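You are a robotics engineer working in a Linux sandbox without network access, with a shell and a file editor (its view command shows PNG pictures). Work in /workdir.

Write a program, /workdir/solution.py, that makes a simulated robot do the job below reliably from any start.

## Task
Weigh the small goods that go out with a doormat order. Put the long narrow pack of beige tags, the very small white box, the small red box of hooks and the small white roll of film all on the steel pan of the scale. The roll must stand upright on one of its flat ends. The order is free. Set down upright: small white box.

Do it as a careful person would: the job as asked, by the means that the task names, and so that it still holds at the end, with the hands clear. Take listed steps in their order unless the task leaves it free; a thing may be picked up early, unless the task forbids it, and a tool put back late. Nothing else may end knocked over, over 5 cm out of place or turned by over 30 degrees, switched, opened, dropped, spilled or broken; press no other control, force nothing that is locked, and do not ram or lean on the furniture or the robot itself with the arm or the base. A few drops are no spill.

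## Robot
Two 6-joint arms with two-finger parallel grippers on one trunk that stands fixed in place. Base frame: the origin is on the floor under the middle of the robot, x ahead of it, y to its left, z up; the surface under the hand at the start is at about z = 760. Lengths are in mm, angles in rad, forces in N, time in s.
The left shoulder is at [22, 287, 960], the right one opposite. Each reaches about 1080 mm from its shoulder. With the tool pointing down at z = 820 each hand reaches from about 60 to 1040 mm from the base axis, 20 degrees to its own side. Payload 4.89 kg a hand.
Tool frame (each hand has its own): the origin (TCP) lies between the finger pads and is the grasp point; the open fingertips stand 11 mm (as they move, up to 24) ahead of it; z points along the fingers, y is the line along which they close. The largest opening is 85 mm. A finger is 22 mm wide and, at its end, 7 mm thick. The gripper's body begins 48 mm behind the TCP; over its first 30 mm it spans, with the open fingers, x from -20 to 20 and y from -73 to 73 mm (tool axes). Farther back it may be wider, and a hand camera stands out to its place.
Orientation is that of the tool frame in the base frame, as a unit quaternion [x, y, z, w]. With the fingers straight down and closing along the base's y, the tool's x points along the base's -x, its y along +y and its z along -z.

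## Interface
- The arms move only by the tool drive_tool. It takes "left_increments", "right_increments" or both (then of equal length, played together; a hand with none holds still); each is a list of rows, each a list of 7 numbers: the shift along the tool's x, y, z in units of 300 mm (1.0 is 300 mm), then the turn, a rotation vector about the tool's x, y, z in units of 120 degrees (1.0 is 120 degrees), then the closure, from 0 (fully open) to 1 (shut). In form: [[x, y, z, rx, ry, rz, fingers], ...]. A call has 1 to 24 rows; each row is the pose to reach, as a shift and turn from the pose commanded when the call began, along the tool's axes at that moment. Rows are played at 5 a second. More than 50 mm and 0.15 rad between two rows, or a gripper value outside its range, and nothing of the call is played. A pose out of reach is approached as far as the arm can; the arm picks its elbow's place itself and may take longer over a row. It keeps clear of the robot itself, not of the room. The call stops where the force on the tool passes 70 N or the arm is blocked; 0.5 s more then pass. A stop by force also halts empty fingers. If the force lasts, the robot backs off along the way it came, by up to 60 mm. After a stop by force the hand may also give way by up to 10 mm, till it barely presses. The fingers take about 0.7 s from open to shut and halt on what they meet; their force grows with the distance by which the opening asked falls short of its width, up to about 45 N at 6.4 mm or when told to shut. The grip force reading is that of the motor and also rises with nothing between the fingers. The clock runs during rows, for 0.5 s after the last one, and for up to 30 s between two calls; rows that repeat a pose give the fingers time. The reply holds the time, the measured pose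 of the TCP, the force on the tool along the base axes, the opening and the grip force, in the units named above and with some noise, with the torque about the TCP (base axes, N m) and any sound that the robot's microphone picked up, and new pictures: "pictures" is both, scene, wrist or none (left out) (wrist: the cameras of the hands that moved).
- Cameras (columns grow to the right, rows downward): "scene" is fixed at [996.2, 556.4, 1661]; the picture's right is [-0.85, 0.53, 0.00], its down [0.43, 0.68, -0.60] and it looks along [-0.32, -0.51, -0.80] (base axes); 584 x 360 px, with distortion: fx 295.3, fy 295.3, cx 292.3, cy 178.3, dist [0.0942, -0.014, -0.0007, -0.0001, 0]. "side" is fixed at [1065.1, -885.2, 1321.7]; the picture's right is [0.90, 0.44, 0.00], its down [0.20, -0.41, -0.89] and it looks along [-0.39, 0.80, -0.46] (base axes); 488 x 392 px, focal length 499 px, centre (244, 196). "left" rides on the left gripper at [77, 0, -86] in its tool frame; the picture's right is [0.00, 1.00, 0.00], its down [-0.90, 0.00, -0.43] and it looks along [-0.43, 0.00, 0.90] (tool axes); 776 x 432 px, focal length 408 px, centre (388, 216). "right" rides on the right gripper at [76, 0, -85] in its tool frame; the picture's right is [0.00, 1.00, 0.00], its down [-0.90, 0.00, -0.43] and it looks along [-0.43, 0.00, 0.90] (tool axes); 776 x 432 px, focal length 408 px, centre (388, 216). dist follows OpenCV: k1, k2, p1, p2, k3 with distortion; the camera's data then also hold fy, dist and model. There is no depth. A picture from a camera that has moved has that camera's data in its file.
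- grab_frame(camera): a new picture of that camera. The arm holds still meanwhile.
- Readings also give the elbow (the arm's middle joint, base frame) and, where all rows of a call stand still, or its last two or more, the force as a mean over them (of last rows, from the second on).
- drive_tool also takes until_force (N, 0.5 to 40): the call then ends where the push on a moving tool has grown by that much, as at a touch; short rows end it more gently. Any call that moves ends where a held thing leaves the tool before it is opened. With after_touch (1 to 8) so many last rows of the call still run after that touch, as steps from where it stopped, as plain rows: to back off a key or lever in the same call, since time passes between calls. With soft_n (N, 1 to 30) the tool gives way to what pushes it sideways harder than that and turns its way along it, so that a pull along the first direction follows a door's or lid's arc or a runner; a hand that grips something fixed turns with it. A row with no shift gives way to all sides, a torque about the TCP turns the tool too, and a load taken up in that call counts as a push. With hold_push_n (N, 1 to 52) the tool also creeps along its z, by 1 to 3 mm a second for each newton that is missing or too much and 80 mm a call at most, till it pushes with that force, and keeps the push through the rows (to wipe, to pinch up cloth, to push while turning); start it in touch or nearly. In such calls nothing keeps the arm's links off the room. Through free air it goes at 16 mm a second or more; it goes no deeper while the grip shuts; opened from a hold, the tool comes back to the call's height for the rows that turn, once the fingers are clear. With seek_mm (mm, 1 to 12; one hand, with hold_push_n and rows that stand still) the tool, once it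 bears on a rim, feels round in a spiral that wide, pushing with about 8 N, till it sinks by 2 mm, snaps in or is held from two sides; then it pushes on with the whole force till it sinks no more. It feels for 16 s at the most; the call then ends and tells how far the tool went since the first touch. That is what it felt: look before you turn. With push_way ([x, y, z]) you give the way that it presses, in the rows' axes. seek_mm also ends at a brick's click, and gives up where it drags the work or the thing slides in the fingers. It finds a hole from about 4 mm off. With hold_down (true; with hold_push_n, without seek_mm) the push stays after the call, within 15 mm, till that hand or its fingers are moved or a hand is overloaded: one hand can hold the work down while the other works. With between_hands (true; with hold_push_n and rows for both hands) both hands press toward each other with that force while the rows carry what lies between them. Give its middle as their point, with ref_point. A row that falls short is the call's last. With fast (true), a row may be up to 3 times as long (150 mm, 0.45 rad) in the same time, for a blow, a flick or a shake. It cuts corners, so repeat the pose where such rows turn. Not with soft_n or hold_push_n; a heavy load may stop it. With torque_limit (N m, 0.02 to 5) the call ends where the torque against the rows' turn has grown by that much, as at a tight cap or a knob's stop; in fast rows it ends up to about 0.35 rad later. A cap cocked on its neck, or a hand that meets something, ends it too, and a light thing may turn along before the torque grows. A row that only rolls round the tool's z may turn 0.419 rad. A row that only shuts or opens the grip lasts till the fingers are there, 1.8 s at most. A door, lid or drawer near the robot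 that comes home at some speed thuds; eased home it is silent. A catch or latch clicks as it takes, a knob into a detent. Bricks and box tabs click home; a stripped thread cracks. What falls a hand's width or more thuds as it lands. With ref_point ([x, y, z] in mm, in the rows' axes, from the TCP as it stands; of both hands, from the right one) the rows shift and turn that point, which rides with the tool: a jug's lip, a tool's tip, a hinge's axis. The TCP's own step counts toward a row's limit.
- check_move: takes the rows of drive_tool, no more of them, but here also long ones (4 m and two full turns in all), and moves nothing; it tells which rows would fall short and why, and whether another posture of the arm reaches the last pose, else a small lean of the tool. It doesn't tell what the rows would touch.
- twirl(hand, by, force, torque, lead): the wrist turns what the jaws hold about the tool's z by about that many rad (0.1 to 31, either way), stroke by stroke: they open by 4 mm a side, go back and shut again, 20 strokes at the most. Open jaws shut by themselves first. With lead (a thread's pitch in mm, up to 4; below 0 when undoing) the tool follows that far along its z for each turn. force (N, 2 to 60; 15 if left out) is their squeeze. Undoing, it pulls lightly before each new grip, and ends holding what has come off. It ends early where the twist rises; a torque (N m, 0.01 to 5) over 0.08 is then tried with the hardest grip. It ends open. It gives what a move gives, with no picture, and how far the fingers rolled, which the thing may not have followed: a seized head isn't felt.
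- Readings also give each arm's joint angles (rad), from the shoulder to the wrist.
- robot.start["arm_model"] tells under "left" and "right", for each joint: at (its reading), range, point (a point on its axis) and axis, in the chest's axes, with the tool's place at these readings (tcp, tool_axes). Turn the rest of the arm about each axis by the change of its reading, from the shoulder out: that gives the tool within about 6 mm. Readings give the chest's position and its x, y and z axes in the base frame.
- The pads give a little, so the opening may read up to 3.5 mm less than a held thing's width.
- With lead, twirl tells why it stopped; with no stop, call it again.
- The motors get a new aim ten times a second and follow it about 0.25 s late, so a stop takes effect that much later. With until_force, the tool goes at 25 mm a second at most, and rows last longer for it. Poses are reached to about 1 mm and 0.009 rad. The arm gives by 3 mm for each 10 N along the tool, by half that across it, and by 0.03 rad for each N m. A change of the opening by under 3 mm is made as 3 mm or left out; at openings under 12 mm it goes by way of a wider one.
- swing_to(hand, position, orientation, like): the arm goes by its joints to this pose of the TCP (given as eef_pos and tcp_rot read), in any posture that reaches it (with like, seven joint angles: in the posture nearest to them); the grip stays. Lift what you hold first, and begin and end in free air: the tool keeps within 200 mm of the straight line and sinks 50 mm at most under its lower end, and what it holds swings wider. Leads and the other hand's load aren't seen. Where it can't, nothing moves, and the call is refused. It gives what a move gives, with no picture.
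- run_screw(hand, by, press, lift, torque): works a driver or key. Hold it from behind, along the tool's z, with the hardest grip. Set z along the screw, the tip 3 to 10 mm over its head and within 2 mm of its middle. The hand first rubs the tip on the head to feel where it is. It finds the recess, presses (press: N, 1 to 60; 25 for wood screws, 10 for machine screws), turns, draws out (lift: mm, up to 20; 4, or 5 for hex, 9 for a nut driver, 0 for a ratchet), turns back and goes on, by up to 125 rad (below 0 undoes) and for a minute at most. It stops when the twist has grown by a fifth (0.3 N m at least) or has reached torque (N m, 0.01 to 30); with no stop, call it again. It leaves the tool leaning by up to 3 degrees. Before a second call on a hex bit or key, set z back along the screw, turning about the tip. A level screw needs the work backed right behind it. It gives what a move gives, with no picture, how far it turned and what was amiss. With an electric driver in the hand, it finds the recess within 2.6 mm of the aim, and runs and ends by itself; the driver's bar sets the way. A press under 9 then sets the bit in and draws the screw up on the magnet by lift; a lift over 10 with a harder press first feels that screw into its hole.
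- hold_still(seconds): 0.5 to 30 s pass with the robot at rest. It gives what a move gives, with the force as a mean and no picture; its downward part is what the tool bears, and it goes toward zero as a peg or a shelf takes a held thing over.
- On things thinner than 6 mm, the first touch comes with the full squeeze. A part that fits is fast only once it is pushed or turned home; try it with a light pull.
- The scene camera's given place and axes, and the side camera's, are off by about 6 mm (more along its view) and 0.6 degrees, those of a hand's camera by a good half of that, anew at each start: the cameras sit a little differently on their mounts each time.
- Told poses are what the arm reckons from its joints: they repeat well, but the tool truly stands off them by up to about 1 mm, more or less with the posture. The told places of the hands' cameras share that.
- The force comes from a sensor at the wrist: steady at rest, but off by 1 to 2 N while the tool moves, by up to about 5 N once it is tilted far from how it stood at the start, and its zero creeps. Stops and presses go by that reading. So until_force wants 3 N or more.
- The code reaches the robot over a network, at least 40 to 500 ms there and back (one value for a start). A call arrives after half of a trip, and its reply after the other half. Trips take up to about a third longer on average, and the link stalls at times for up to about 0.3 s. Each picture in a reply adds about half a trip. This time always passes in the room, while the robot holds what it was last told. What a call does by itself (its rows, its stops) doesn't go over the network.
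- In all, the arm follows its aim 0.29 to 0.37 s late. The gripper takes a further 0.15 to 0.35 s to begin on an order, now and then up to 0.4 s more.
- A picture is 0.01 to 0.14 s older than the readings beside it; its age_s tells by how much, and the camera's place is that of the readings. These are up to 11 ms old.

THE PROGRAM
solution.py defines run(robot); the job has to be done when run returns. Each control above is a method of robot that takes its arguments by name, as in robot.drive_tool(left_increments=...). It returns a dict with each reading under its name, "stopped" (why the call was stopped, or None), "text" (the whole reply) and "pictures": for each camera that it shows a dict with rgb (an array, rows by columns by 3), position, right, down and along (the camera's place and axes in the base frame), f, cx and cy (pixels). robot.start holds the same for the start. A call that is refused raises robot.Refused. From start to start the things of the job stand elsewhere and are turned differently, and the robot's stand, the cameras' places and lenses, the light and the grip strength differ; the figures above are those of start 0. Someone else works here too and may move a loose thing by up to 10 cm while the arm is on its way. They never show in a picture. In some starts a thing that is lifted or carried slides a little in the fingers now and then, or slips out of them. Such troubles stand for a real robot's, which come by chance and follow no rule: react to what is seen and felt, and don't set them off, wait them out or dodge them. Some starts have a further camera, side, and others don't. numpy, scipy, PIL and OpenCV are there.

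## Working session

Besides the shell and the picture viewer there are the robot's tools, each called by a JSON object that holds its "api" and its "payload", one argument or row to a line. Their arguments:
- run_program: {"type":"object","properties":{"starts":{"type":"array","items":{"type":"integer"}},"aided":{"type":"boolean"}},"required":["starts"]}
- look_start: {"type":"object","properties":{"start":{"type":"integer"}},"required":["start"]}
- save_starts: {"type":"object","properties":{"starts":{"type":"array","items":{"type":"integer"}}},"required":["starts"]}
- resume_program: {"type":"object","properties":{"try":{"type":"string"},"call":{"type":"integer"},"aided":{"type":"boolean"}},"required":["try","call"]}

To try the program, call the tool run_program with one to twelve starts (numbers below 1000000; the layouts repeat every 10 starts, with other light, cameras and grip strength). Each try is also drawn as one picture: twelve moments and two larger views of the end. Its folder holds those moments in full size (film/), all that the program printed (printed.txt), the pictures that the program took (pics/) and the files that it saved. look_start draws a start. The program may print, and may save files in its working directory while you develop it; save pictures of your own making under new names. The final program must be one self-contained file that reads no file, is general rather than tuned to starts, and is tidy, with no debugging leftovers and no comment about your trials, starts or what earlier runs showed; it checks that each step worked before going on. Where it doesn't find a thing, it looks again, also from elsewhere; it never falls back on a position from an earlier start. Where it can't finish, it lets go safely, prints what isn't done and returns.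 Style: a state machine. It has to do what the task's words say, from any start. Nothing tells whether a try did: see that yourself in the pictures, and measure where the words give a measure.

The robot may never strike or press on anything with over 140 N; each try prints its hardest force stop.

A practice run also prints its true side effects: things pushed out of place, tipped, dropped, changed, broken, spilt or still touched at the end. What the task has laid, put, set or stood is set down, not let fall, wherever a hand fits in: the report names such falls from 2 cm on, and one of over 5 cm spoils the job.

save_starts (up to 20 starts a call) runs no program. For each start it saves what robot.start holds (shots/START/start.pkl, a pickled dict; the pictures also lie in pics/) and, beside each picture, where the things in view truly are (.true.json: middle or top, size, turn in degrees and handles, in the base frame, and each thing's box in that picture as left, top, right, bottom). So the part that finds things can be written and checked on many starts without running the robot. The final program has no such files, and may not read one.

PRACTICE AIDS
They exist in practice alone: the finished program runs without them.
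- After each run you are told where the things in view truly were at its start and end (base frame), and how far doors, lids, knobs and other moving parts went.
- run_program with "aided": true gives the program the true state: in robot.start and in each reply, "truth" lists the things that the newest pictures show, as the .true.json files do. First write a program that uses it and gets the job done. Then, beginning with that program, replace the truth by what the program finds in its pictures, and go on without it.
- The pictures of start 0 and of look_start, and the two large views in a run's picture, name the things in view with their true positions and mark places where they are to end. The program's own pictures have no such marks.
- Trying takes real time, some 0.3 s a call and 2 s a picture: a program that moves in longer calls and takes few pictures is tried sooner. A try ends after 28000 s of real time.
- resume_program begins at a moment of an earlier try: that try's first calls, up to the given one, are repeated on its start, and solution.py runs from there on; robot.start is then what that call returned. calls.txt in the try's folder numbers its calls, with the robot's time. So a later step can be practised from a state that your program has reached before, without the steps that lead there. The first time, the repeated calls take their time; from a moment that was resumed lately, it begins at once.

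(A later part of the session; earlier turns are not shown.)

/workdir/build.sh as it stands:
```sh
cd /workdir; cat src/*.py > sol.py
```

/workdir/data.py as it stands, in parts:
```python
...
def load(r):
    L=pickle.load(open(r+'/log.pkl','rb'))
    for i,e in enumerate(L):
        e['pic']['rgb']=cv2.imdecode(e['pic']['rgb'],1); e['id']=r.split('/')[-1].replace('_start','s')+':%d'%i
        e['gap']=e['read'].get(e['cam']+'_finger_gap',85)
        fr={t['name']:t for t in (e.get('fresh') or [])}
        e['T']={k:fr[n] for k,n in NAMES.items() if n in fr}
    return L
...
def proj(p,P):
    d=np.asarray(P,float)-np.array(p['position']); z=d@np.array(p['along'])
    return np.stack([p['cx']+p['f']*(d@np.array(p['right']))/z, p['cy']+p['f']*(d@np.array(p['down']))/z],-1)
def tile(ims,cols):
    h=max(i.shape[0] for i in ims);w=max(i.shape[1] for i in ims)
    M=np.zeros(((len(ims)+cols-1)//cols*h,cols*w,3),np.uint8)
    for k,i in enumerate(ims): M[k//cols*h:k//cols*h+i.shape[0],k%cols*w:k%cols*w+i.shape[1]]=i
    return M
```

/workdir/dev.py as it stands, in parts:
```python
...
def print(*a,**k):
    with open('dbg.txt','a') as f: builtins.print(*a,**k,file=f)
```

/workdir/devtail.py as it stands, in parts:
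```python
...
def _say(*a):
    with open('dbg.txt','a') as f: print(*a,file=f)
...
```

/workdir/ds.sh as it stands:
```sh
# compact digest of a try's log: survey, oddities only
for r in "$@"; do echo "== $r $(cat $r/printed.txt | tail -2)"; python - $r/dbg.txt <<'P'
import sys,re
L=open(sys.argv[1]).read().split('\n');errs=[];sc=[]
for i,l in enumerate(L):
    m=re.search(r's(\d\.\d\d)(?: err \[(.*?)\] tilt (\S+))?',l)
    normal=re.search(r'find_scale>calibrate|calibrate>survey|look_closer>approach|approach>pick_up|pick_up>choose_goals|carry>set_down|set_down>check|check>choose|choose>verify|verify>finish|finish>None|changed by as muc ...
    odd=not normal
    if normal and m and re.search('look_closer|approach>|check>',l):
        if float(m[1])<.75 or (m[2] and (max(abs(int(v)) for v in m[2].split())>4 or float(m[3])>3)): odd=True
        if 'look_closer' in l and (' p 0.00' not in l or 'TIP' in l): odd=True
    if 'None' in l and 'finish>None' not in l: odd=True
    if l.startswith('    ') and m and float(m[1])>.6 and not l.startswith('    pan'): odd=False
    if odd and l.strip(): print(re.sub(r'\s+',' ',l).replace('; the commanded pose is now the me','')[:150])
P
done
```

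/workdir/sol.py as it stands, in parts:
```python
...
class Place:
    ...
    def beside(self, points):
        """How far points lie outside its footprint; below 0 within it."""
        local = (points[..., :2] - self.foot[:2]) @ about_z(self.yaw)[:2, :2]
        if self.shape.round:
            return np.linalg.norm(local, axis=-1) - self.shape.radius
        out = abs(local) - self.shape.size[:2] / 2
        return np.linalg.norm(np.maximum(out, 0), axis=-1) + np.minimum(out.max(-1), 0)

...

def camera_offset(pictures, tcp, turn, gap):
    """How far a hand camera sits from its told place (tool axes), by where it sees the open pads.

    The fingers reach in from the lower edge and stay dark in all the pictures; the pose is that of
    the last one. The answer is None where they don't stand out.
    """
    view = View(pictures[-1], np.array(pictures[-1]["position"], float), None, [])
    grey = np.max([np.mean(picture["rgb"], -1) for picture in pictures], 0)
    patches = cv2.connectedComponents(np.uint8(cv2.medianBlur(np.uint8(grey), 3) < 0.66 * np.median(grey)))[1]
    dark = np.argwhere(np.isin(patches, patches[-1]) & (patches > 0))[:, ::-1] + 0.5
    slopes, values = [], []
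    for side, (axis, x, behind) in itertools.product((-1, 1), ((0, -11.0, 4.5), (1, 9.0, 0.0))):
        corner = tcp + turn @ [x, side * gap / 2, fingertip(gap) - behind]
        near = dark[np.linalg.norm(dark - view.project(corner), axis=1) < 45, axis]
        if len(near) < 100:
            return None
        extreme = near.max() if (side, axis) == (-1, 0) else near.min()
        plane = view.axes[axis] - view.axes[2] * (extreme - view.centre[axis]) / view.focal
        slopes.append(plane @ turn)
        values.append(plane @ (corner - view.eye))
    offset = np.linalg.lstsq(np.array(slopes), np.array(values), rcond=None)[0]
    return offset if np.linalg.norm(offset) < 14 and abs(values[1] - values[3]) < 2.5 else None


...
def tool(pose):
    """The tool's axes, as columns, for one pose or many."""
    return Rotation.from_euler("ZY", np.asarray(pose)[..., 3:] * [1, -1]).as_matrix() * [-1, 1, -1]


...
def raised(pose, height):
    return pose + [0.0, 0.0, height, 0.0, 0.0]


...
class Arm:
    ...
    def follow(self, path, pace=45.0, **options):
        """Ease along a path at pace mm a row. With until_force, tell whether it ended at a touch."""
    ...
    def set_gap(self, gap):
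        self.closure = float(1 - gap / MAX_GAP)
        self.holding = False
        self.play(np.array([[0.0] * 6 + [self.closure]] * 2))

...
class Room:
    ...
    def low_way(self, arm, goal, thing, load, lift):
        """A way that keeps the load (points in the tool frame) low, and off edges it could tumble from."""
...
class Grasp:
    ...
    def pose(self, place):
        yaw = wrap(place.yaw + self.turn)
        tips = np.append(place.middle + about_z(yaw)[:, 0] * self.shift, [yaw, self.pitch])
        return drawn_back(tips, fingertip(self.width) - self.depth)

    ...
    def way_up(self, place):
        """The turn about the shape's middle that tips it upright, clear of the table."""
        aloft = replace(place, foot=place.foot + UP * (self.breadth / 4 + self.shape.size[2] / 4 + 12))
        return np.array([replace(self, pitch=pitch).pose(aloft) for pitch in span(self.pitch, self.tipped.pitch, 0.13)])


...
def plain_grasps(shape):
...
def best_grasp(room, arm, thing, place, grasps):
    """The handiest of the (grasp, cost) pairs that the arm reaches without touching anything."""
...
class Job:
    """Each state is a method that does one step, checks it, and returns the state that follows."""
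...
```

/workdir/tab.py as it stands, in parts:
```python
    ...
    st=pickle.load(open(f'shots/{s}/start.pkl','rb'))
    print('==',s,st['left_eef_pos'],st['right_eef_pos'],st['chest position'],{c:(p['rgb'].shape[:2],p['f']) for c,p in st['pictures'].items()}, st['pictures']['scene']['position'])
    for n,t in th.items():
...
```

```bash
cd /workdir; bash ds.sh runs/009*
```

```text
== runs/009_start0 All four things are on the pan.
 50.9 #25 p11 survey>choose (37s) pan 226x315x10 [ 712 -351 855] y1 s0.00
 101x101x46 [535 332 760] y0 s0.33
 [array([ 6.5, -2.9, -10.2]), array([ 0.5, -0.8, 3.3])]
 stop#51 stopped in row 8 (right hand): the held thing left the tool; the commanded pose is now the [747. -15. 827.] 0.0 [0.0, -0.9, 0.1]
 149.9 #51 p16 carry RAISED Slipped()
 156.3 #54 p16 lost_hold>check (0s) 
== runs/009_start1 All four things are on the pan.
 46.4 #25 p11 survey>choose (36s) pan 226x315x10 [ 709 -452 855] y-0 s0.00
 [array([ 5.4, 1.7, -5.4]), array([ 0.6, -0.2, 2.3])]
== runs/009_start11 All four things are on the pan.
 49.2 #29 p13 survey>choose (35s) pan 226x315x10 [ 709 -451 855] y-0 s0.00
 [array([-2.8, 3. , -2. ]), array([ 0.7, 2.7, -0.5])]
== runs/009_start16 All four things are on the pan.
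 53.1 #25 p11 survey>choose (37s) pan 226x315x10 [ 605 -352 855] y0 s0.00
 101x101x46 [434 336 760] y0 s0.24
 [array([-0.4, 2. , 3.8]), array([-0.2, -3.9, 0.1])]
== runs/009_start3 All four things are on the pan.
 55.0 #25 p11 survey>choose (36s) pan 226x315x10 [ 659 -351 855] y0 s0.00
 101x101x46 [484 333 760] y0 s0.32
 [array([ 1.4, -1.2, 1.1]), array([ 0.3, -2.1, -3.1])]
 101.8 #32 p13 approach>choose (0s) red 70x45x24 [ 508 -120 760] y-90 s0.93 err [ 63 -39 0] tilt 0
 stop#42 stopped in row 10 (right hand): the held thing left the tool; the commanded pose is now th [512. -97. 822.] 4.0 [-0.2, -0.2, -0.4]
 127.1 #42 p15 carry RAISED Slipped()
 133.7 #45 p15 lost_hold>check (0s) 
 stop#56 stopped in row 18 (right hand): the held thing left the tool; the commanded pose is now th [ 588. -131. 858.] 20.1 [-0.8, -0.4, -1.1]
 163.9 #56 p18 carry RAISED Slipped()
 170.5 #59 p18 lost_hold>check (0s) 
 180.0 #63 p20 look_closer>approach (4s) red 70x45x24 [ 573 -118 760] y-3 s0.99 err [-1 -1 0] tilt 0 | right yaw 87 p -0.25 w 70 sh 0 op 85
 stop#88 stopped in row 17 (right hand): the held thing left the tool; the commanded pose is now th [ 556. -145. 859.] 0.0 [-0.5, -0.2, -0.4]
 251.3 #88 p24 carry RAISED Slipped()
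 258.1 #91 p24 lost_hold>check (0s) 
 stop#137 stopped in row 10 (right hand): the held thing left the tool; the commanded pose is now th [589. -92. 857.] 47.7 [-0.8, 0.1, 0.1]
 388.2 #137 p33 carry RAISED Slipped()
 394.9 #140 p33 lost_hold>check (0s) 
== runs/009_start5 All four things are on the pan.
 49.0 #25 p11 survey>choose (35s) pan 226x315x10 [ 658 -402 855] y1 s0.00
 101x101x46 [482 285 760] y0 s0.30
 [array([-2. , -2.2, -2.9]), array([-1.9, -3. , 2.1])]
 340.3 #124 p29 approach>choose (1s) pack 165x26x16 [503 -4 760] y0 s0.96 err [11 52 0] tilt 0
== runs/009_start6 All four things are on the pan.
 48.3 #25 p11 survey>choose (35s) pan 226x315x10 [ 610 -352 855] y0 s0.00
 101x101x46 [432 333 760] y0 s0.29
 [array([ 3.2, -0.4, -2.6]), array([ 7.9, 3.5, -9. ])]
 stop#69 stopped in row 9 (left hand): the held thing left the tool; the commanded pose is now the [760. 236. 858.] 2.8 [0.8, -0.3, -0.2]
 190.6 #69 p19 carry RAISED Slipped()
 196.4 #72 p19 lost_hold>check (0s) 
 257.6 #99 p25 approach>choose (0s) roll 58x58x62 [501 8 760] y0 s0.89 err [ 46 -68 0] tilt 0
 stop#109 stopped in row 10 (right hand): the held thing left the tool; the commanded pose is now th [481. -31. 856.] 3.6 [0.2, 0.1, -0.4]
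 279.2 #109 p27 carry RAISED Slipped()
 285.1 #112 p27 lost_hold>check (0s) 
== runs/009_start7 All four things are on the pan.
 54.1 #25 p11 survey>choose (37s) pan 226x315x10 [ 658 -402 855] y-1 s0.00
 101x101x46 [482 287 760] y0 s0.30
 [array([ 1.8, -2. , 5.7]), array([ 3.8, -2.6, -2.9])]
```

View /workdir/runs/009_start3/film.png

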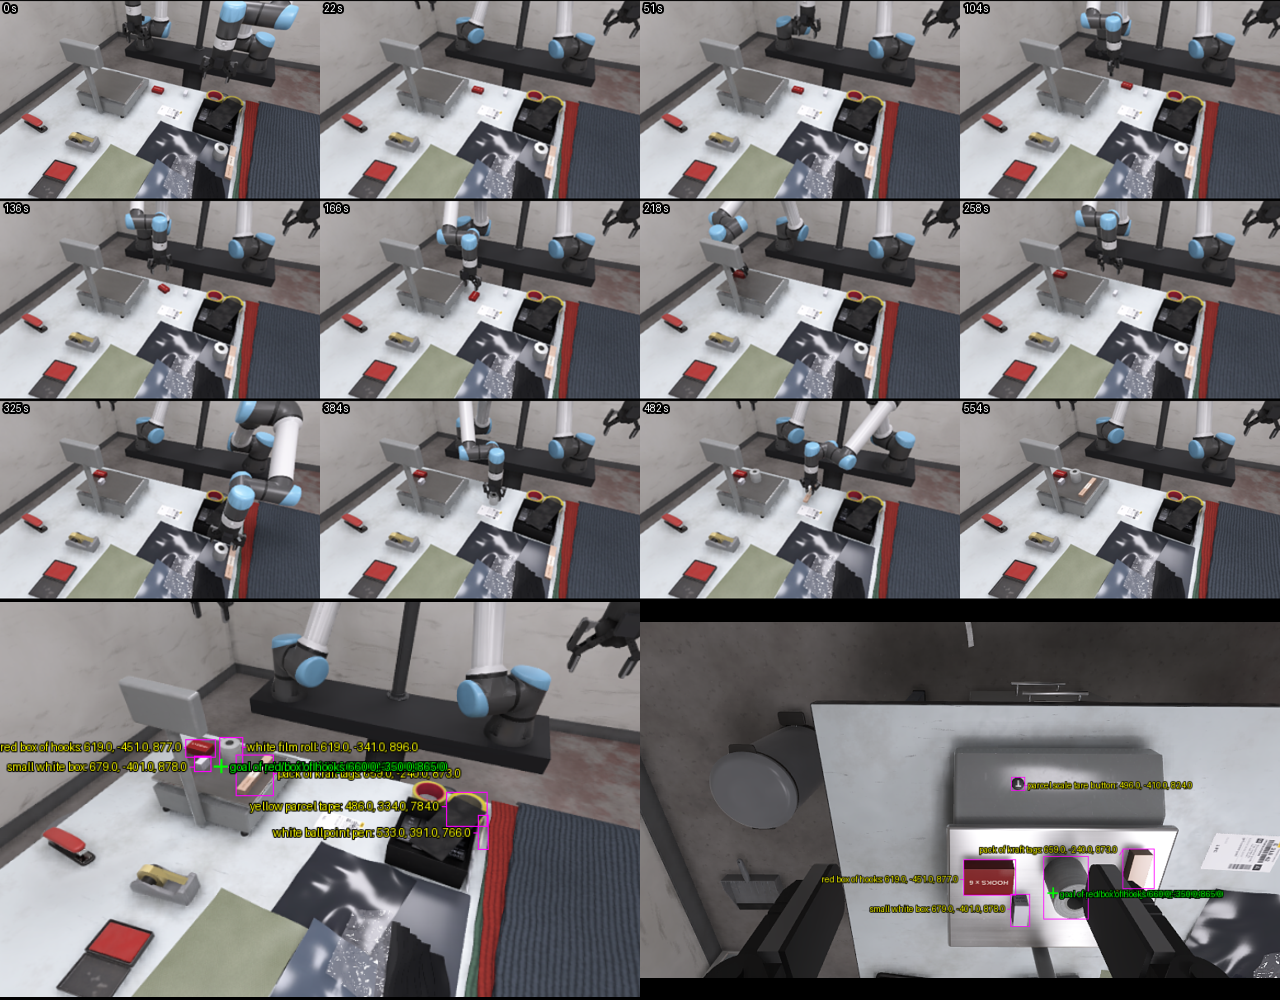

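```bash
cd /workdir && cat > devsab.py <<'E'

# ======== practice-only: lay things on their side / let them go on the way
import random as _rnd
_MODE=MODE
_plan={}
def _setup(job):
    r=_rnd.Random(int(abs(sum(job.robot.start['left_eef_pos'])*1000+job.robot.start['pictures']['left']['rgb'].sum())))
    job._r=r
    for t in job.things:
        k=t.name.split()[0]
        if _MODE=='lay': _plan[k]={'small':[r.choice(['lay','layL','layL'])],'roll':[None,'lay']}.get(k,[])
        else: _plan[k]=[r.choice(['drop','drop','edge']) for _ in range(2)] if k in('red','small') else ['drop',None,r.choice(['drop','edge'])]
    _say('PLAN',_plan)
_lc=Job.look_closer
def _look_closer(self):
    if not _plan: _setup(self)
    nxt=_lc(self); k=self.thing.name.split()[0]
    if _plan[k] and _plan[k][0] in('lay','layL') and nxt.__name__=='approach':
        want=_plan[k][0]=='layL'; th=self.thing
        gs=[(replace(g,tipped=replace(g,pitch=-1.0)),c) for g,c in plain_grasps(th.place.shape) if g.lengthwise==want and g.pitch==0.25 and g.shift==0]
        g=best_grasp(self.room,self.arm,th,th.place,gs)
        if g: self.grasp=replace(g,tipped=None)
        else: _say('no way to lay'); _plan[k][0]=None
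    return nxt
_look_closer.__name__='look_closer';Job.look_closer=_look_closer
_ca=Job.carry
def _carry(self):
    k=self.thing.name.split()[0]; what=_plan[k].pop(0) if _plan[k] else None
    arm,grasp,place=self.arm,self.grasp,self.thing.place
    if what in('lay','layL'):
        w=replace(grasp,tipped=replace(grasp,pitch=-1.0)).way_up(place)
        arm.follow(w,20); arm.follow([raised(w[-1],-30)],2,until_force=4); arm.follow([raised(arm.pose,4)],2)
        _say('SAB',what,k); arm.set_gap(grasp.opening); raise Slipped
    if what:
        held=grasp.pose(place); load=(place.points-held[:3])@tool(held)
        for goal in self.goals:
            way=self.room.low_way(arm,grasp.pose(goal),self.thing,load,grasp.lift)
            if way is None: continue
            n=self._r.randrange(3,len(way))
            if what=='edge': n=int(np.argmin(abs(self.room.pan.beside(way[:,:3])-self._r.uniform(-15,15))))+1
            arm.follow(way[:n],20); _say('SAB',what,k,arm.pose.round(1),'beside pan %.0f'%self.room.pan.beside(arm.pose[:3]))
            arm.set_gap(min(grasp.width+10,85)); raise Slipped
    return _ca(self)
_carry.__name__='carry';Job.carry=_carry
E
cat > mk.sh <<'E'
cd /workdir; bash build.sh
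if [ "$1" = final ]; then cp sol.py solution.py
elif [ -n "$1" ]; then (cat sol.py devtail.py; sed "s/=MODE/='$1'/" devsab.py) > solution.py
else cat sol.py devtail.py > solution.py; fi; python -c "import solution"
E
bash mk.sh lay
```

```text
(no output)
```

{"api": "run_program", "payload": {
  "starts": [1,7,2,16],
  "aided": true
}}

```text
start 1: the program ran to its end; ended at 256 s after 101 calls; force stops 0; side effects: film roll tipped; picture: runs/010_start1/film.png
truly, at the start (base frame, mm): white film roll middle [892.0, 198.0, 792.0], turned -176.0 degrees; parcel scale pan top [710.0, -450.0, 865.0], turned -90.0 degrees; pack of kraft tags middle [892.0, 268.0, 769.0], turned -92.0 degrees; small white box middle [756.0, -28.0, 773.0], turned -27.0 degrees; red box of hooks middle [589.0, -213.0, 772.0], turned 135.0 degrees; parcel scale tare button middle [546.0, -510.0, 824.0], slid to -0.0 (shut 0.0, open 2.0); black divider board middle [672.0, 197.0, 835.0], turned -111.0 degrees; amber parcel tape middle [518.0, 129.0, 782.0], turned -90.0 degrees; yellow parcel tape middle [536.0, 234.0, 784.0], turned -90.0 degrees; parcel scale middle [690.0, -450.0, 970.0], turned -90.0 degrees; mat grip pack middle [661.0, 146.0, 776.0], turned -93.0 degrees; mat grip pack middle [671.0, 190.0, 776.0], turned -93.0 degrees; mat grip pack middle [663.0, 101.0, 776.0], turned -93.0 degrees; black grip box middle [697.0, 167.0, 797.0], turned -93.0 degrees; mat grip pack middle [669.0, 145.0, 768.0], turned -93.0 degrees; mat grip pack middle [659.0, 101.0, 768.0], turned -93.0 degrees
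truly, at the end (base frame, mm): white film roll middle [609.0, -77.0, 788.0], turned 87.0 degrees; parcel scale pan top [710.0, -450.0, 865.0], turned -90.0 degrees; pack of kraft tags middle [892.0, 268.0, 769.0], turned -93.0 degrees; small white box middle [728.0, -502.0, 878.0], turned -90.0 degrees; red box of hooks middle [667.0, -552.0, 877.0], turned 180.0 degrees; shipping label middle [705.0, -85.0, 761.0], its own corners [[663.0, -148.0, 761.0], [739.0, -152.0, 761.0], [747.0, -23.0, 761.0], [671.0, -18.0, 761.0]], 100% lying open; label E 318 42 backing middle [705.0, -85.0, 760.0], its own corners [[663.0, -148.0, 760.0], [739.0, -152.0, 760.0], [747.0, -23.0, 760.0], [671.0, -18.0, 760.0]], 100% lying open; mat grip pack middle [663.0, 101.0, 776.0], turned -93.0 degrees; mat grip pack middle [659.0, 101.0, 768.0], turned -93.0 degrees; mat grip pack middle [661.0, 146.0, 776.0], turned -93.0 degrees; amber parcel tape middle [518.0, 129.0, 782.0], turned -90.0 degrees; mat grip pack middle [669.0, 145.0, 768.0], turned -93.0 degrees; black divider board middle [672.0, 197.0, 835.0], turned -111.0 degrees; black grip box middle [697.0, 167.0, 797.0], turned -93.0 degrees; orange crayon marker middle [759.0, 156.0, 774.0], turned 177.0 degrees; mat grip pack middle [671.0, 190.0, 776.0], turned -93.0 degrees
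truly, parts that move: parcel scale tare button slides from 0 (shut) to 2 (open) mm: -0 at the start, -0 to -0 on the way, -0 at the end; stapler arm turns from 0 (shut) to 9 (open) degrees: -0 at the start, -0 to -0 on the way, -0 at the end
The right hand couldn't be taken clear.
The right hand couldn't be taken clear.
Not done: roll of film, pack of tags.

start 7: the program ran to its end; ended at 641 s after 236 calls; force stops 0; side effects: film roll tipped; staple box tipped; picture: runs/010_start7/film.png
truly, at the start (base frame, mm): white film roll middle [828.0, 265.0, 792.0], turned -90.0 degrees; parcel scale pan top [660.0, -400.0, 865.0], turned -90.0 degrees; pack of kraft tags middle [842.0, 317.0, 769.0], turned -93.0 degrees; small white box middle [540.0, -25.0, 773.0], turned -43.0 degrees; red box of hooks middle [718.0, -151.0, 772.0], turned 62.0 degrees; parcel scale middle [640.0, -400.0, 970.0], turned -90.0 degrees; parcel scale tare button middle [496.0, -460.0, 824.0], slid to -0.0 (shut 0.0, open 2.0); black divider board middle [622.0, 247.0, 835.0], turned -112.0 degrees; mat grip pack middle [613.0, 151.0, 776.0], turned -93.0 degrees; amber parcel tape middle [468.0, 179.0, 782.0], turned -90.0 degrees; mat grip pack middle [609.0, 151.0, 768.0], turned -93.0 degrees; mat grip pack middle [611.0, 196.0, 776.0], turned -93.0 degrees; mat grip pack middle [619.0, 195.0, 768.0], turned -93.0 degrees; black grip box middle [647.0, 217.0, 797.0], turned -93.0 degrees; mat grip pack middle [621.0, 240.0, 776.0], turned -93.0 degrees; mat grip pack middle [617.0, 240.0, 768.0], turned -93.0 degrees
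truly, at the end (base frame, mm): white film roll middle [617.0, -390.0, 896.0], turned -122.0 degrees; parcel scale pan top [663.0, -401.0, 865.0], turned -91.0 degrees; pack of kraft tags middle [659.0, -291.0, 873.0], turned -91.0 degrees; small white box middle [679.0, -443.0, 878.0], turned 88.0 degrees; red box of hooks middle [617.0, -501.0, 877.0], turned 88.0 degrees; parcel scale tare button middle [498.0, -458.0, 824.0], slid to -0.0 (shut 0.0, open 2.0); parcel scale middle [643.0, -401.0, 970.0], turned -91.0 degrees
truly, parts that move: parcel scale tare button slides from 0 (shut) to 2 (open) mm: -0 at the start, -0 to -0 on the way, -0 at the end; stapler arm turns from 0 (shut) to 9 (open) degrees: -0 at the start, -0 to -0 on the way, -0 at the end
All four things are on the pan.

start 2: the program ran to its end; ended at 246 s after 101 calls; force stops 0; side effects: film roll tipped; picture: runs/010_start2/film.png
truly, at the start (base frame, mm): white film roll middle [878.0, 265.0, 792.0], turned -90.0 degrees; parcel scale pan top [710.0, -400.0, 865.0], turned -90.0 degrees; pack of kraft tags middle [892.0, 317.0, 769.0], turned -93.0 degrees; small white box middle [703.0, -176.0, 773.0], turned 20.0 degrees; red box of hooks middle [577.0, -175.0, 772.0], turned 168.0 degrees; parcel scale middle [690.0, -400.0, 970.0], turned -90.0 degrees; black divider board middle [672.0, 247.0, 835.0], turned -112.0 degrees; amber parcel tape middle [518.0, 179.0, 782.0], turned -90.0 degrees; yellow parcel tape middle [536.0, 284.0, 784.0], turned -90.0 degrees; mat grip pack middle [663.0, 151.0, 776.0], turned -93.0 degrees; mat grip pack middle [661.0, 196.0, 776.0], turned -93.0 degrees; mat grip pack middle [669.0, 195.0, 768.0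], turned -93.0 degrees; mat grip pack middle [671.0, 240.0, 776.0], turned -93.0 degrees; black grip box middle [697.0, 217.0, 797.0], turned -93.0 degrees; mat grip pack middle [667.0, 240.0, 768.0], turned -93.0 degrees; mat grip pack middle [670.0, 284.0, 776.0], turned -93.0 degrees
truly, at the end (base frame, mm): white film roll middle [611.0, -48.0, 789.0], turned -89.0 degrees; parcel scale pan top [710.0, -400.0, 865.0], turned -90.0 degrees; pack of kraft tags middle [892.0, 317.0, 769.0], turned -93.0 degrees; small white box middle [726.0, -443.0, 878.0], turned 89.0 degrees; red box of hooks middle [667.0, -503.0, 877.0], turned 89.0 degrees; shipping label middle [705.0, -35.0, 761.0], its own corners [[664.0, -98.0, 761.0], [740.0, -102.0, 761.0], [746.0, 28.0, 761.0], [670.0, 32.0, 761.0]], 100% lying open; label E 318 42 backing middle [705.0, -35.0, 760.0], its own corners [[664.0, -98.0, 760.0], [740.0, -102.0, 760.0], [746.0, 28.0, 760.0], [670.0, 32.0, 760.0]], 100% lying open; mat grip pack middle [663.0, 151.0, 776.0], turned -93.0 degrees; mat grip pack middle [661.0, 196.0, 776.0], turned -93.0 degrees; amber parcel tape middle [518.0, 179.0, 782.0], turned -90.0 degrees; mat grip pack middle [669.0, 195.0, 768.0], turned -93.0 degrees; black divider board middle [672.0, 247.0, 835.0], turned -112.0 degrees; black grip box middle [697.0, 217.0, 797.0], turned -93.0 degrees; orange crayon marker middle [759.0, 206.0, 774.0], turned 177.0 degrees; mat grip pack middle [671.0, 240.0, 776.0], turned -93.0 degrees; used dark mailer middle [951.0, 39.0, 765.0], its own corners [[785.0, -60.0, 763.0], [1110.0, -100.0, 760.0], [1100.0, 135.0, 769.0], [810.0, 210.0, 761.0]], 100% lying open
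truly, parts that move: parcel scale tare button slides from 0 (shut) to 2 (open) mm: -0 at the start, -0 to -0 on the way, -0 at the end; stapler arm turns from 0 (shut) to 9 (open) degrees: -0 at the start, -0 to -0 on the way, -0 at the end
The right hand couldn't be taken clear.
The right hand couldn't be taken clear.
Not done: roll of film, pack of tags.

start 16: the program ran to its end; ended at 636 s after 237 calls; force stops 0; side effects: film roll tipped; picture: runs/010_start16/film.png
truly, at the start (base frame, mm): white film roll middle [778.0, 315.0, 792.0], turned -90.0 degrees; parcel scale pan top [610.0, -350.0, 865.0], turned -90.0 degrees; pack of kraft tags middle [792.0, 368.0, 769.0], turned -92.0 degrees; small white box middle [637.0, -58.0, 773.0], turned -49.0 degrees; red box of hooks middle [469.0, -109.0, 772.0], turned -29.0 degrees; parcel scale middle [590.0, -350.0, 970.0], turned -90.0 degrees; black divider board middle [572.0, 297.0, 835.0], turned -111.0 degrees; mat grip pack middle [563.0, 201.0, 776.0], turned -93.0 degrees; mat grip pack middle [559.0, 201.0, 768.0], turned -93.0 degrees; mat grip pack middle [561.0, 246.0, 776.0], turned -93.0 degrees; black grip box middle [597.0, 267.0, 797.0], turned -93.0 degrees; mat grip pack middle [569.0, 245.0, 768.0], turned -93.0 degrees; amber parcel tape middle [418.0, 229.0, 782.0], turned -90.0 degrees; mat grip pack middle [571.0, 290.0, 776.0], turned -93.0 degrees; mat grip pack middle [567.0, 290.0, 768.0], turned -93.0 degrees; orange crayon marker middle [659.0, 256.0, 774.0], turned 177.0 degrees
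truly, at the end (base frame, mm): white film roll middle [567.0, -342.0, 896.0], turned -61.0 degrees; parcel scale pan top [610.0, -350.0, 865.0], turned -90.0 degrees; pack of kraft tags middle [606.0, -241.0, 873.0], turned -89.0 degrees; small white box middle [627.0, -401.0, 878.0], turned -89.0 degrees; red box of hooks middle [568.0, -452.0, 877.0], turned 1.0 degrees; parcel scale tare button middle [446.0, -410.0, 824.0], slid to -0.0 (shut 0.0, open 2.0); parcel scale middle [590.0, -350.0, 970.0], turned -90.0 degrees; yellow parcel tape middle [436.0, 334.0, 784.0], turned -90.0 degrees; black divider board middle [572.0, 297.0, 835.0], turned -111.0 degrees; white ballpoint pen middle [482.0, 391.0, 766.0], turned -93.0 degrees
truly, parts that move: stapler arm turns from 0 (shut) to 9 (open) degrees: -0 at the start, -0 to -0 on the way, -0 at the end; parcel scale tare button slides from 0 (shut) to 2 (open) mm: -0 at the start, -0 to -0 on the way, -0 at the end
All four things are on the pan.
```

```bash
cd /workdir; sed -i "s/normal=re.search(r'/normal=re.search(r'ZZZ|/" ds.sh; for r in runs/010_start1 runs/010_start7; do echo == $r; sed -n '/SAB/,$p' $r/dbg.txt | sed 's/; the commanded pose is now the me//; s/  */ /g' | cut -c1-170 | head -70; done
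```

```text
== runs/010_start1
SAB lay roll
 242.5 #94 p22 lost_hold>check (0s) 
 242.5 #94 p22 check RAISED Stuck('no way within reach')
 244.7 #95 p22 back_off>choose (0s) 
 244.7 #95 p22 look_closer RAISED Stuck('no way within reach')
 246.8 #96 p22 back_off>choose (0s) 
 246.8 #96 p22 look_closer RAISED Stuck('no way within reach')
 248.9 #97 p22 back_off>choose (0s) 
 248.9 #97 p22 look_closer RAISED Stuck('no way within reach')
 251.1 #98 p22 back_off>choose (0s) 
 251.1 #98 p22 look_closer RAISED Stuck('no way within reach')
 253.0 #99 p22 back_off>choose (0s) 
 253.0 #99 p22 look_closer RAISED Stuck('no way within reach')
 254.6 #100 p22 back_off RAISED Stuck('the hand fell short')
 256.0 #101 p22 back_off RAISED Stuck('the hand fell short')
 256.0 #101 p22 finish>None (0s) 
== runs/010_start7
SAB layL small
 168.8 #58 p16 lost_hold>check (0s) 
 173.8 #60 p17 check>choose (2s) small 40x26x21 [540 -27 760] y50 s0.87 err [-2 1 0] tilt 90
 180.7 #62 p18 look_closer>approach (2s) small 40x26x21 [542 -29 760] y50 s0.80 err [ 0 -1 0] tilt 90 | right yaw 50 p 0.00 w 26 sh 0 op 50
 187.8 #65 p19 approach>pick_up (1s) small 40x26x21 [542 -29 760] y50 s0.80 err [ 0 -1 0] tilt 90
 196.4 #68 p19 pick_up>choose_goals (0s) gap 26.0
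 200.1 #69 p19 carry>set_down (1s) to 40x26x21 [ 549 -100 760] y45 s0.00
 stop#71 stopped in row 19 (right hand): the force on the tool changed by as much as was asked; the [ 550. -100. 787.] 26.0 [0.2, -0.5, 1.4]
 212.9 #74 p19 set_down>check (0s) 
 214.8 #76 p20 check>choose (1s) small 40x26x21 [ 549 -101 760] y47 s0.82 err [-1 -2 0] tilt 90
 220.7 #78 p21 look_closer>approach (1s) small 40x26x21 [552 -99 760] y45 s0.88 err [2 0 0] tilt 90 | right yaw 135 p -0.96 w 40 sh 0 op 64 TIP
 230.1 #82 p22 approach>pick_up (1s) small 40x26x21 [552 -99 760] y45 s0.88 err [2 0 0] tilt 90
 238.8 #85 p22 pick_up>tip_up (0s) gap 40.0
 243.2 #86 p22 tip_up>carry (0s) 
 245.6 #87 p22 carry>set_down (0s) to 40x21x26 [552 -99 760] y45 s0.00
 stop#89 stopped in row 19 (right hand): the force on the tool changed by as much as was asked; the [ 563. -109. 792.] 40.0 [-2.1, -2.9, -0.1]
 258.6 #92 p22 set_down>check (0s) 
 262.2 #94 p23 check>choose (2s) small 40x21x26 [555 -99 760] y45 s0.89 err [ 2 -1 0] tilt 180
 268.8 #96 p24 look_closer>approach (2s) small 40x21x26 [ 552 -100 760] y47 s0.81 err [-1 -2 0] tilt 180 | right yaw 47 p 0.00 w 21 sh 0 op 45
 275.3 #99 p25 approach>pick_up (1s) small 40x21x26 [ 553 -100 760] y46 s0.81 err [ 0 -2 0] tilt 180
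 283.7 #102 p25 pick_up>choose_goals (0s) gap 21.2
 293.9 #104 p25 carry>set_down (1s) to 40x21x26 [ 676 -441 865] y-1 s0.00
 stop#106 stopped in row 18 (right hand): the force on the tool changed by as much as was asked; the [ 675. -441. 894.] 21.2 [0.5, -0.4, 1.1]
 306.4 #109 p25 set_down>check (0s) 
 308.4 #111 p26 check>choose (2s) small 40x21x26 [ 678 -442 865] y-3 s0.86 err [ 1 -1 0] tilt 180
 317.8 #114 p27 look_closer>approach (1s) roll 58x58x62 [827 265 760] y0 s0.99 err [-1 0 -1] tilt 0 | left yaw 0 p 0.00 w 58 sh 0 op 82
 323.2 #117 p28 approach>pick_up (1s) roll 58x58x62 [827 265 760] y0 s0.99 err [-1 0 -1] tilt 0
 332.9 #120 p28 pick_up>choose_goals (0s) gap 58.0
 343.2 #122 p28 carry>set_down (2s) to 58x58x62 [ 549 -120 760] y0 s0.00
 stop#124 stopped in row 20 (left hand): the force on the tool changed by as much as was asked; the [ 549. -120. 802.] 58.0 [-0.3, -0.2, 0.6]
 356.5 #127 p28 set_down>check (0s) 
 358.6 #129 p29 check>choose (1s) roll 58x58x62 [ 552 -119 760] y0 s0.89 err [2 1 0] tilt 0
 368.6 #132 p30 look_closer>approach (1s) roll 58x58x62 [ 551 -120 760] y0 s0.89 err [1 0 0] tilt 0 | right yaw 0 p 0.00 w 58 sh 0 op 82
 375.8 #136 p31 approach>pick_up (1s) roll 58x58x62 [ 551 -120 760] y0 s0.89 err [1 0 0] tilt 0
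 385.3 #139 p31 pick_up>choose_goals (0s) gap 56.8
SAB lay roll
 403.0 #146 p31 lost_hold>check (0s) 
 406.8 #148 p32 check>choose (2s) roll 62x58x58 [ 576 -126 760] y10 s0.89 err [0 0 0] tilt 90
 411.1 #150 p33 look_closer>approach (2s) roll 62x58x58 [ 576 -127 760] y9 s0.92 err [ 0 -1 0] tilt 90 | right yaw 9 p 0.00 w 58 sh 0 op 82
 417.8 #153 p34 approach>pick_up (1s) roll 62x58x58 [ 575 -127 760] y10 s0.92 err [-1 -1 0] tilt 90
 427.7 #156 p34 pick_up>choose_goals (0s) gap 58.0
 431.7 #157 p34 carry>set_down (1s) to 62x58x58 [ 589 -100 760] y0 s0.00
 stop#159 stopped in row 18 (right hand): the force on the tool changed by as much as was asked; the [ 590. -100. 801.] 58.0 [-0.8, -0.3, 1.2]
 444.3 #162 p34 set_down>check (0s) 
 446.4 #164 p35 check>choose (1s) roll 62x58x58 [ 589 -103 760] y0 s0.89 err [-1 0 0] tilt 90
 449.9 #166 p36 look_closer>approach (2s) roll 62x58x58 [ 590 -103 760] y0 s0.87 err [0 0 0] tilt 90 | right yaw 0 p 0.61 w 58 sh 0 op 82 TIP
 459.1 #170 p37 approach>pick_up (2s) roll 62x58x58 [ 590 -103 760] y-0 s0.87 err [0 0 0] tilt 90
 469.4 #173 p37 pick_up>tip_up (0s) gap 57.6
 474.0 #174 p37 tip_up>carry (0s) 
 476.6 #175 p37 carry>set_down (0s) to 58x58x62 [ 590 -103 760] y-0 s0.00
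 stop#177 stopped in row 18 (right hand): the force on the tool changed by as much as was asked; the [ 599. -103. 798.] 57.6 [-2.0, -2.8, -2.2]
 489.2 #180 p37 set_down>check (0s) 
 493.0 #182 p38 check>choose (1s) roll 58x58x62 [ 588 -104 760] y0 s0.88 err [-2 -1 0] tilt 180
 496.5 #184 p39 look_closer>approach (1s) roll 58x58x62 [ 590 -104 760] y0 s0.86 err [ 0 -1 0] tilt 180 | right yaw 0 p 0.00 w 58 sh 0 op 82
 501.8 #187 p40 approach>pick_up (1s) roll 58x58x62 [ 589 -104 760] y0 s0.86 err [-1 -1 0] tilt 180
 511.6 #190 p40 pick_up>choose_goals (0s) gap 57.6
 518.4 #191 p40 carry>set_down (1s) to 58x58x62 [ 616 -391 865] y-1 s0.00
 stop#193 stopped in row 20 (right hand): the force on the tool changed by as much as was asked; the [ 616. -390. 907.] 57.6 [0.0, 0.2, 1.1]
 531.5 #196 p40 set_down>check (0s) 
 533.7 #198 p41 check>choose (1s) roll 58x58x62 [ 615 -391 865] y0 s0.98 err [-2 -1 0] tilt 180
 542.9 #201 p42 look_closer>approach (2s) pack 165x26x16 [842 319 760] y-2 s0.90 err [ 0 2 -1] tilt 1 | left yaw -2 p 0.00 w 26 sh 0 op 50
 549.5 #204 p43 approach>pick_up (1s) pack 165x26x16 [841 318 760] y-2 s0.90 err [-1 1 -1] tilt 1
 557.9 #207 p43 pick_up>choose_goals (0s) gap 25.6
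 570.9 #209 p43 carry>set_down (3s) to 165x26x16 [ 529 -100 760] y0 s0.00
 stop#211 stopped in row 19 (left hand): the force on the tool changed by as much as was asked; the [ 530. -101. 786.] 25.6 [-0.1, 0.1, 0.1]
 583.7 #214 p43 set_down>check (0s) 
 585.6 #216 p44 check>choose (1s) pack 165x26x16 [530 -99 760] y0 s0.96 err [0 2 0] tilt 0
 596.3 #219 p45 look_closer>approach (1s) pack 165x26x16 [ 529 -101 760] y-0 s0.98 err [-1 0 0] tilt 0 | right yaw -0 p 0.00 w 26 sh 0 op 50
 602.5 #222 p46 approach>pick_up (1s) pack 165x26x16 [ 529 -101 760] y-0 s0.98 err [-1 0 0] tilt 0
 611.3 #225 p46 pick_up>choose_goals (0s) gap 25.6
```

```bash
cd /workdir && python - <<'E'
from data import *
L=load('runs/010_start7')
last=None
for i,e in enumerate(L):
    t=e['truth'].get('parcel scale pan')
    if t:
        k=(tuple(t['top']),t['yaw'],'pan' in e['T'])
        if k!=last: print(i,e['tag'],e['read']['clock'],k)
        last=k
E
sed -n '/SAB/,$p' runs/010_start16/dbg.txt | sed 's/; the commanded pose is now the me//; s/  */ /g' | grep -v "changed by as\|set_down\|choose_goals" | cut -c1-150 | head -40; ls runs/010_start7 runs/010_start7/film; sed -n 76,95p runs/010_start7/calls.txt | cut -c1-150
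```

```text
0 find_scale  7.4 ((660.0, -400.0, 865.0), -90.0, True)
37 check roll of film 493.0 ((663.0, -401.0, 865.0), -91.0, True)
SAB layL small
 168.5 #58 p16 lost_hold>check (0s) 
 172.2 #60 p17 check>choose (2s) small 40x26x21 [632 -58 760] y43 s0.87 err [-1 -2 0] tilt 89
 179.1 #62 p18 look_closer>approach (2s) small 40x26x21 [631 -57 760] y42 s0.83 err [-2 -1 0] tilt 89 | right yaw 42 p 0.00 w 26 sh 0 op 50
 185.9 #65 p19 approach>pick_up (1s) small 40x26x21 [631 -57 760] y42 s0.83 err [-2 -1 0] tilt 89
 213.2 #76 p20 check>choose (1s) small 40x26x21 [511 7 760] y45 s0.83 err [-2 -2 0] tilt 90
 219.4 #78 p21 look_closer>approach (1s) small 40x26x21 [511 10 760] y45 s0.87 err [-2 1 0] tilt 90 | right yaw -45 p 0.61 w 40 sh 0 op 64 TIP
 228.4 #82 p22 approach>pick_up (1s) small 40x26x21 [511 9 760] y45 s0.87 err [-2 0 0] tilt 90
 236.7 #85 p22 pick_up>tip_up (0s) gap 40.0
 241.1 #86 p22 tip_up>carry (0s) 
 261.2 #94 p23 check>choose (2s) small 40x21x26 [510 11 760] y46 s0.85 err [-2 0 0] tilt 0
 267.6 #96 p24 look_closer>approach (2s) small 40x21x26 [509 9 760] y45 s0.81 err [-3 -2 0] tilt 0 | right yaw 45 p 0.00 w 21 sh 0 op 45
 273.8 #99 p25 approach>pick_up (1s) small 40x21x26 [510 10 760] y46 s0.81 err [-2 -1 0] tilt 0
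 307.2 #111 p26 check>choose (1s) small 40x21x26 [ 626 -401 865] y0 s0.78 err [-1 0 0] tilt 0
 315.9 #114 p27 look_closer>approach (1s) roll 58x58x62 [777 316 760] y0 s0.99 err [-1 1 -1] tilt 0 | left yaw 0 p 0.00 w 58 sh 0 op 82
 321.0 #117 p28 approach>pick_up (1s) roll 58x58x62 [777 316 760] y0 s0.99 err [-1 1 -1] tilt 0
 355.5 #129 p29 check>choose (1s) roll 58x58x62 [512 10 760] y0 s0.89 err [0 2 0] tilt 0
 365.5 #132 p30 look_closer>approach (1s) roll 58x58x62 [510 8 760] y0 s0.92 err [-2 0 0] tilt 0 | right yaw 0 p 0.00 w 58 sh 0 op 82
 372.7 #136 p31 approach>pick_up (1s) roll 58x58x62 [511 8 760] y0 s0.92 err [-1 0 0] tilt 0
 stop#140 stopped in row 12 (right hand): the held thing left the tool; the commanded pose is now th [519. 8. 842.] 10.8 [0.9, 1.3, 0.5]
 392.1 #143 p31 lost_hold>check (0s) 
 395.3 #145 p32 check>choose (2s) roll 62x58x58 [537 26 760] y-2 s0.83 err [-2 -1 0] tilt 90
 404.7 #149 p34 look_closer>approach (4s) roll 62x58x58 [538 26 760] y-3 s0.76 err [-1 -1 0] tilt 90 | right yaw -3 p 0.00 w 58 sh 0 op 82
 413.1 #153 p35 approach>pick_up (2s) roll 62x58x58 [537 26 760] y-2 s0.76 err [-2 -1 0] tilt 90
 442.7 #164 p36 check>choose (2s) roll 62x58x58 [491 8 760] y-1 s0.91 err [-2 -1 0] tilt 90
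 446.6 #166 p37 look_closer>approach (1s) roll 62x58x58 [491 8 760] y-0 s0.91 err [-2 -1 0] tilt 90 | right yaw -0 p 0.61 w 58 sh 0 op 82 TIP
 455.4 #170 p38 approach>pick_up (1s) roll 62x58x58 [491 9 760] y0 s0.91 err [-2 0 0] tilt 90
 465.6 #173 p38 pick_up>tip_up (0s) gap 58.0
 470.2 #174 p38 tip_up>carry (0s) 
 488.1 #182 p39 check>choose (1s) roll 58x58x62 [487 8 760] y0 s0.90 err [-3 -1 0] tilt 180
 491.4 #184 p40 look_closer>approach (1s) roll 58x58x62 [488 9 760] y0 s0.93 err [-2 0 0] tilt 180 | right yaw 0 p 0.00 w 58 sh 0 op 82
 496.7 #187 p41 approach>pick_up (1s) roll 58x58x62 [488 9 760] y0 s0.93 err [-2 0 0] tilt 180
 530.5 #199 p42 check>choose (1s) roll 58x58x62 [ 565 -342 865] y0 s0.96 err [-2 0 0] tilt 180
 538.9 #202 p43 look_closer>approach (2s) pack 165x26x16 [791 369 760] y-2 s0.89 err [-1 1 -1] tilt 1 | left yaw -2 p 0.00 w 26 sh 0 op 50
 545.2 #205 p44 approach>pick_up (1s) pack 165x26x16 [791 369 760] y-3 s0.89 err [-1 1 -1] tilt 1
 580.4 #217 p45 check>choose (2s) pack 165x26x16 [472 -11 760] y-1 s0.95 err [0 1 0] tilt 0
 591.0 #220 p46 look_closer>approach (2s) pack 165x26x16 [470 -13 760] y-0 s0.95 err [-2 -1 0] tilt 0 | right yaw -0 p 0.00 w 26 sh 0 op 50
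 597.2 #223 p47 approach>pick_up (1s) pack 165x26x16 [470 -13 760] y-0 s0.95 err [-2 -1 0] tilt 0
 626.5 #234 p48 check>choose (2s) pack 165x26x16 [ 604 -242 865] y1 s0.97 err [-2 -1 0] tilt 0
 626.5 #234 p48 choose>verify (0s) 
runs/010_start7:
calls.txt
dbg.txt
film
film.png
log.pkl
pics
printed.txt
solution.py

runs/010_start7/film:
00_0s.png
01_25s.png
02_53s.png
03_107s.png
04_138s.png
05_174s.png
06_221s.png
07_279s.png
08_350s.png
09_434s.png
10_539s.png
11_641s.png
76 215.2 s grab_frame
77 220.7 s drive_tool
78 221.1 s grab_frame
79 225.9 s drive_tool
80 227.7 s drive_tool
81 230.1 s drive_tool
82 230.5 s grab_frame
83 233.4 s drive_tool
84 236.2 s drive_tool
85 238.8 s drive_tool
86 243.2 s drive_tool
87 245.6 s drive_tool
88 247.4 s drive_tool
89 252.2 s drive_tool
90 254.0 s drive_tool
91 256.6 s drive_tool
92 258.6 s drive_tool
93 262.2 s drive_tool
94 262.6 s grab_frame
95 268.8 s drive_tool
```

```bash
cd /workdir && cat > tw.py <<'E'
from data import *
import sys
ims=[]
for r in sys.argv[1:]:
  for e in load(r):
    if 'small' in e['tag'] and 'white' in e['T']:
        t=e['T']['white'];p=e['pic'];c=proj(p,t['centre']);d=np.linalg.norm(np.array(t['centre'])-p['position'])
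        h=int(36*p['f']/d);x,y=c.astype(int)
        im=np.pad(p['rgb'],((150,150),(150,150),(0,0)))[y+150-h:y+150+h,x+150-h:x+150+h,::-1]
        im=cv2.resize(im,(220,220),interpolation=cv2.INTER_CUBIC).copy()
        cv2.putText(im,'%s t%s d%d'%(e['id'][3:],t['tilt'],d),(2,12),0,.45,(0,0,255),1);ims.append(im)
cv2.imwrite('v/a.png',tile(ims,6));print(t)
E
python tw.py runs/010_start7 runs/010_start16
```

```text
{'name': 'small white box', 'centre': [627.0, -401.0, 878.0], 'size': [21.0, 40.0, 26.0], 'yaw': -89.0, 'tilt': 0, 'foot_top_z': [865.0, 891.0]}
```

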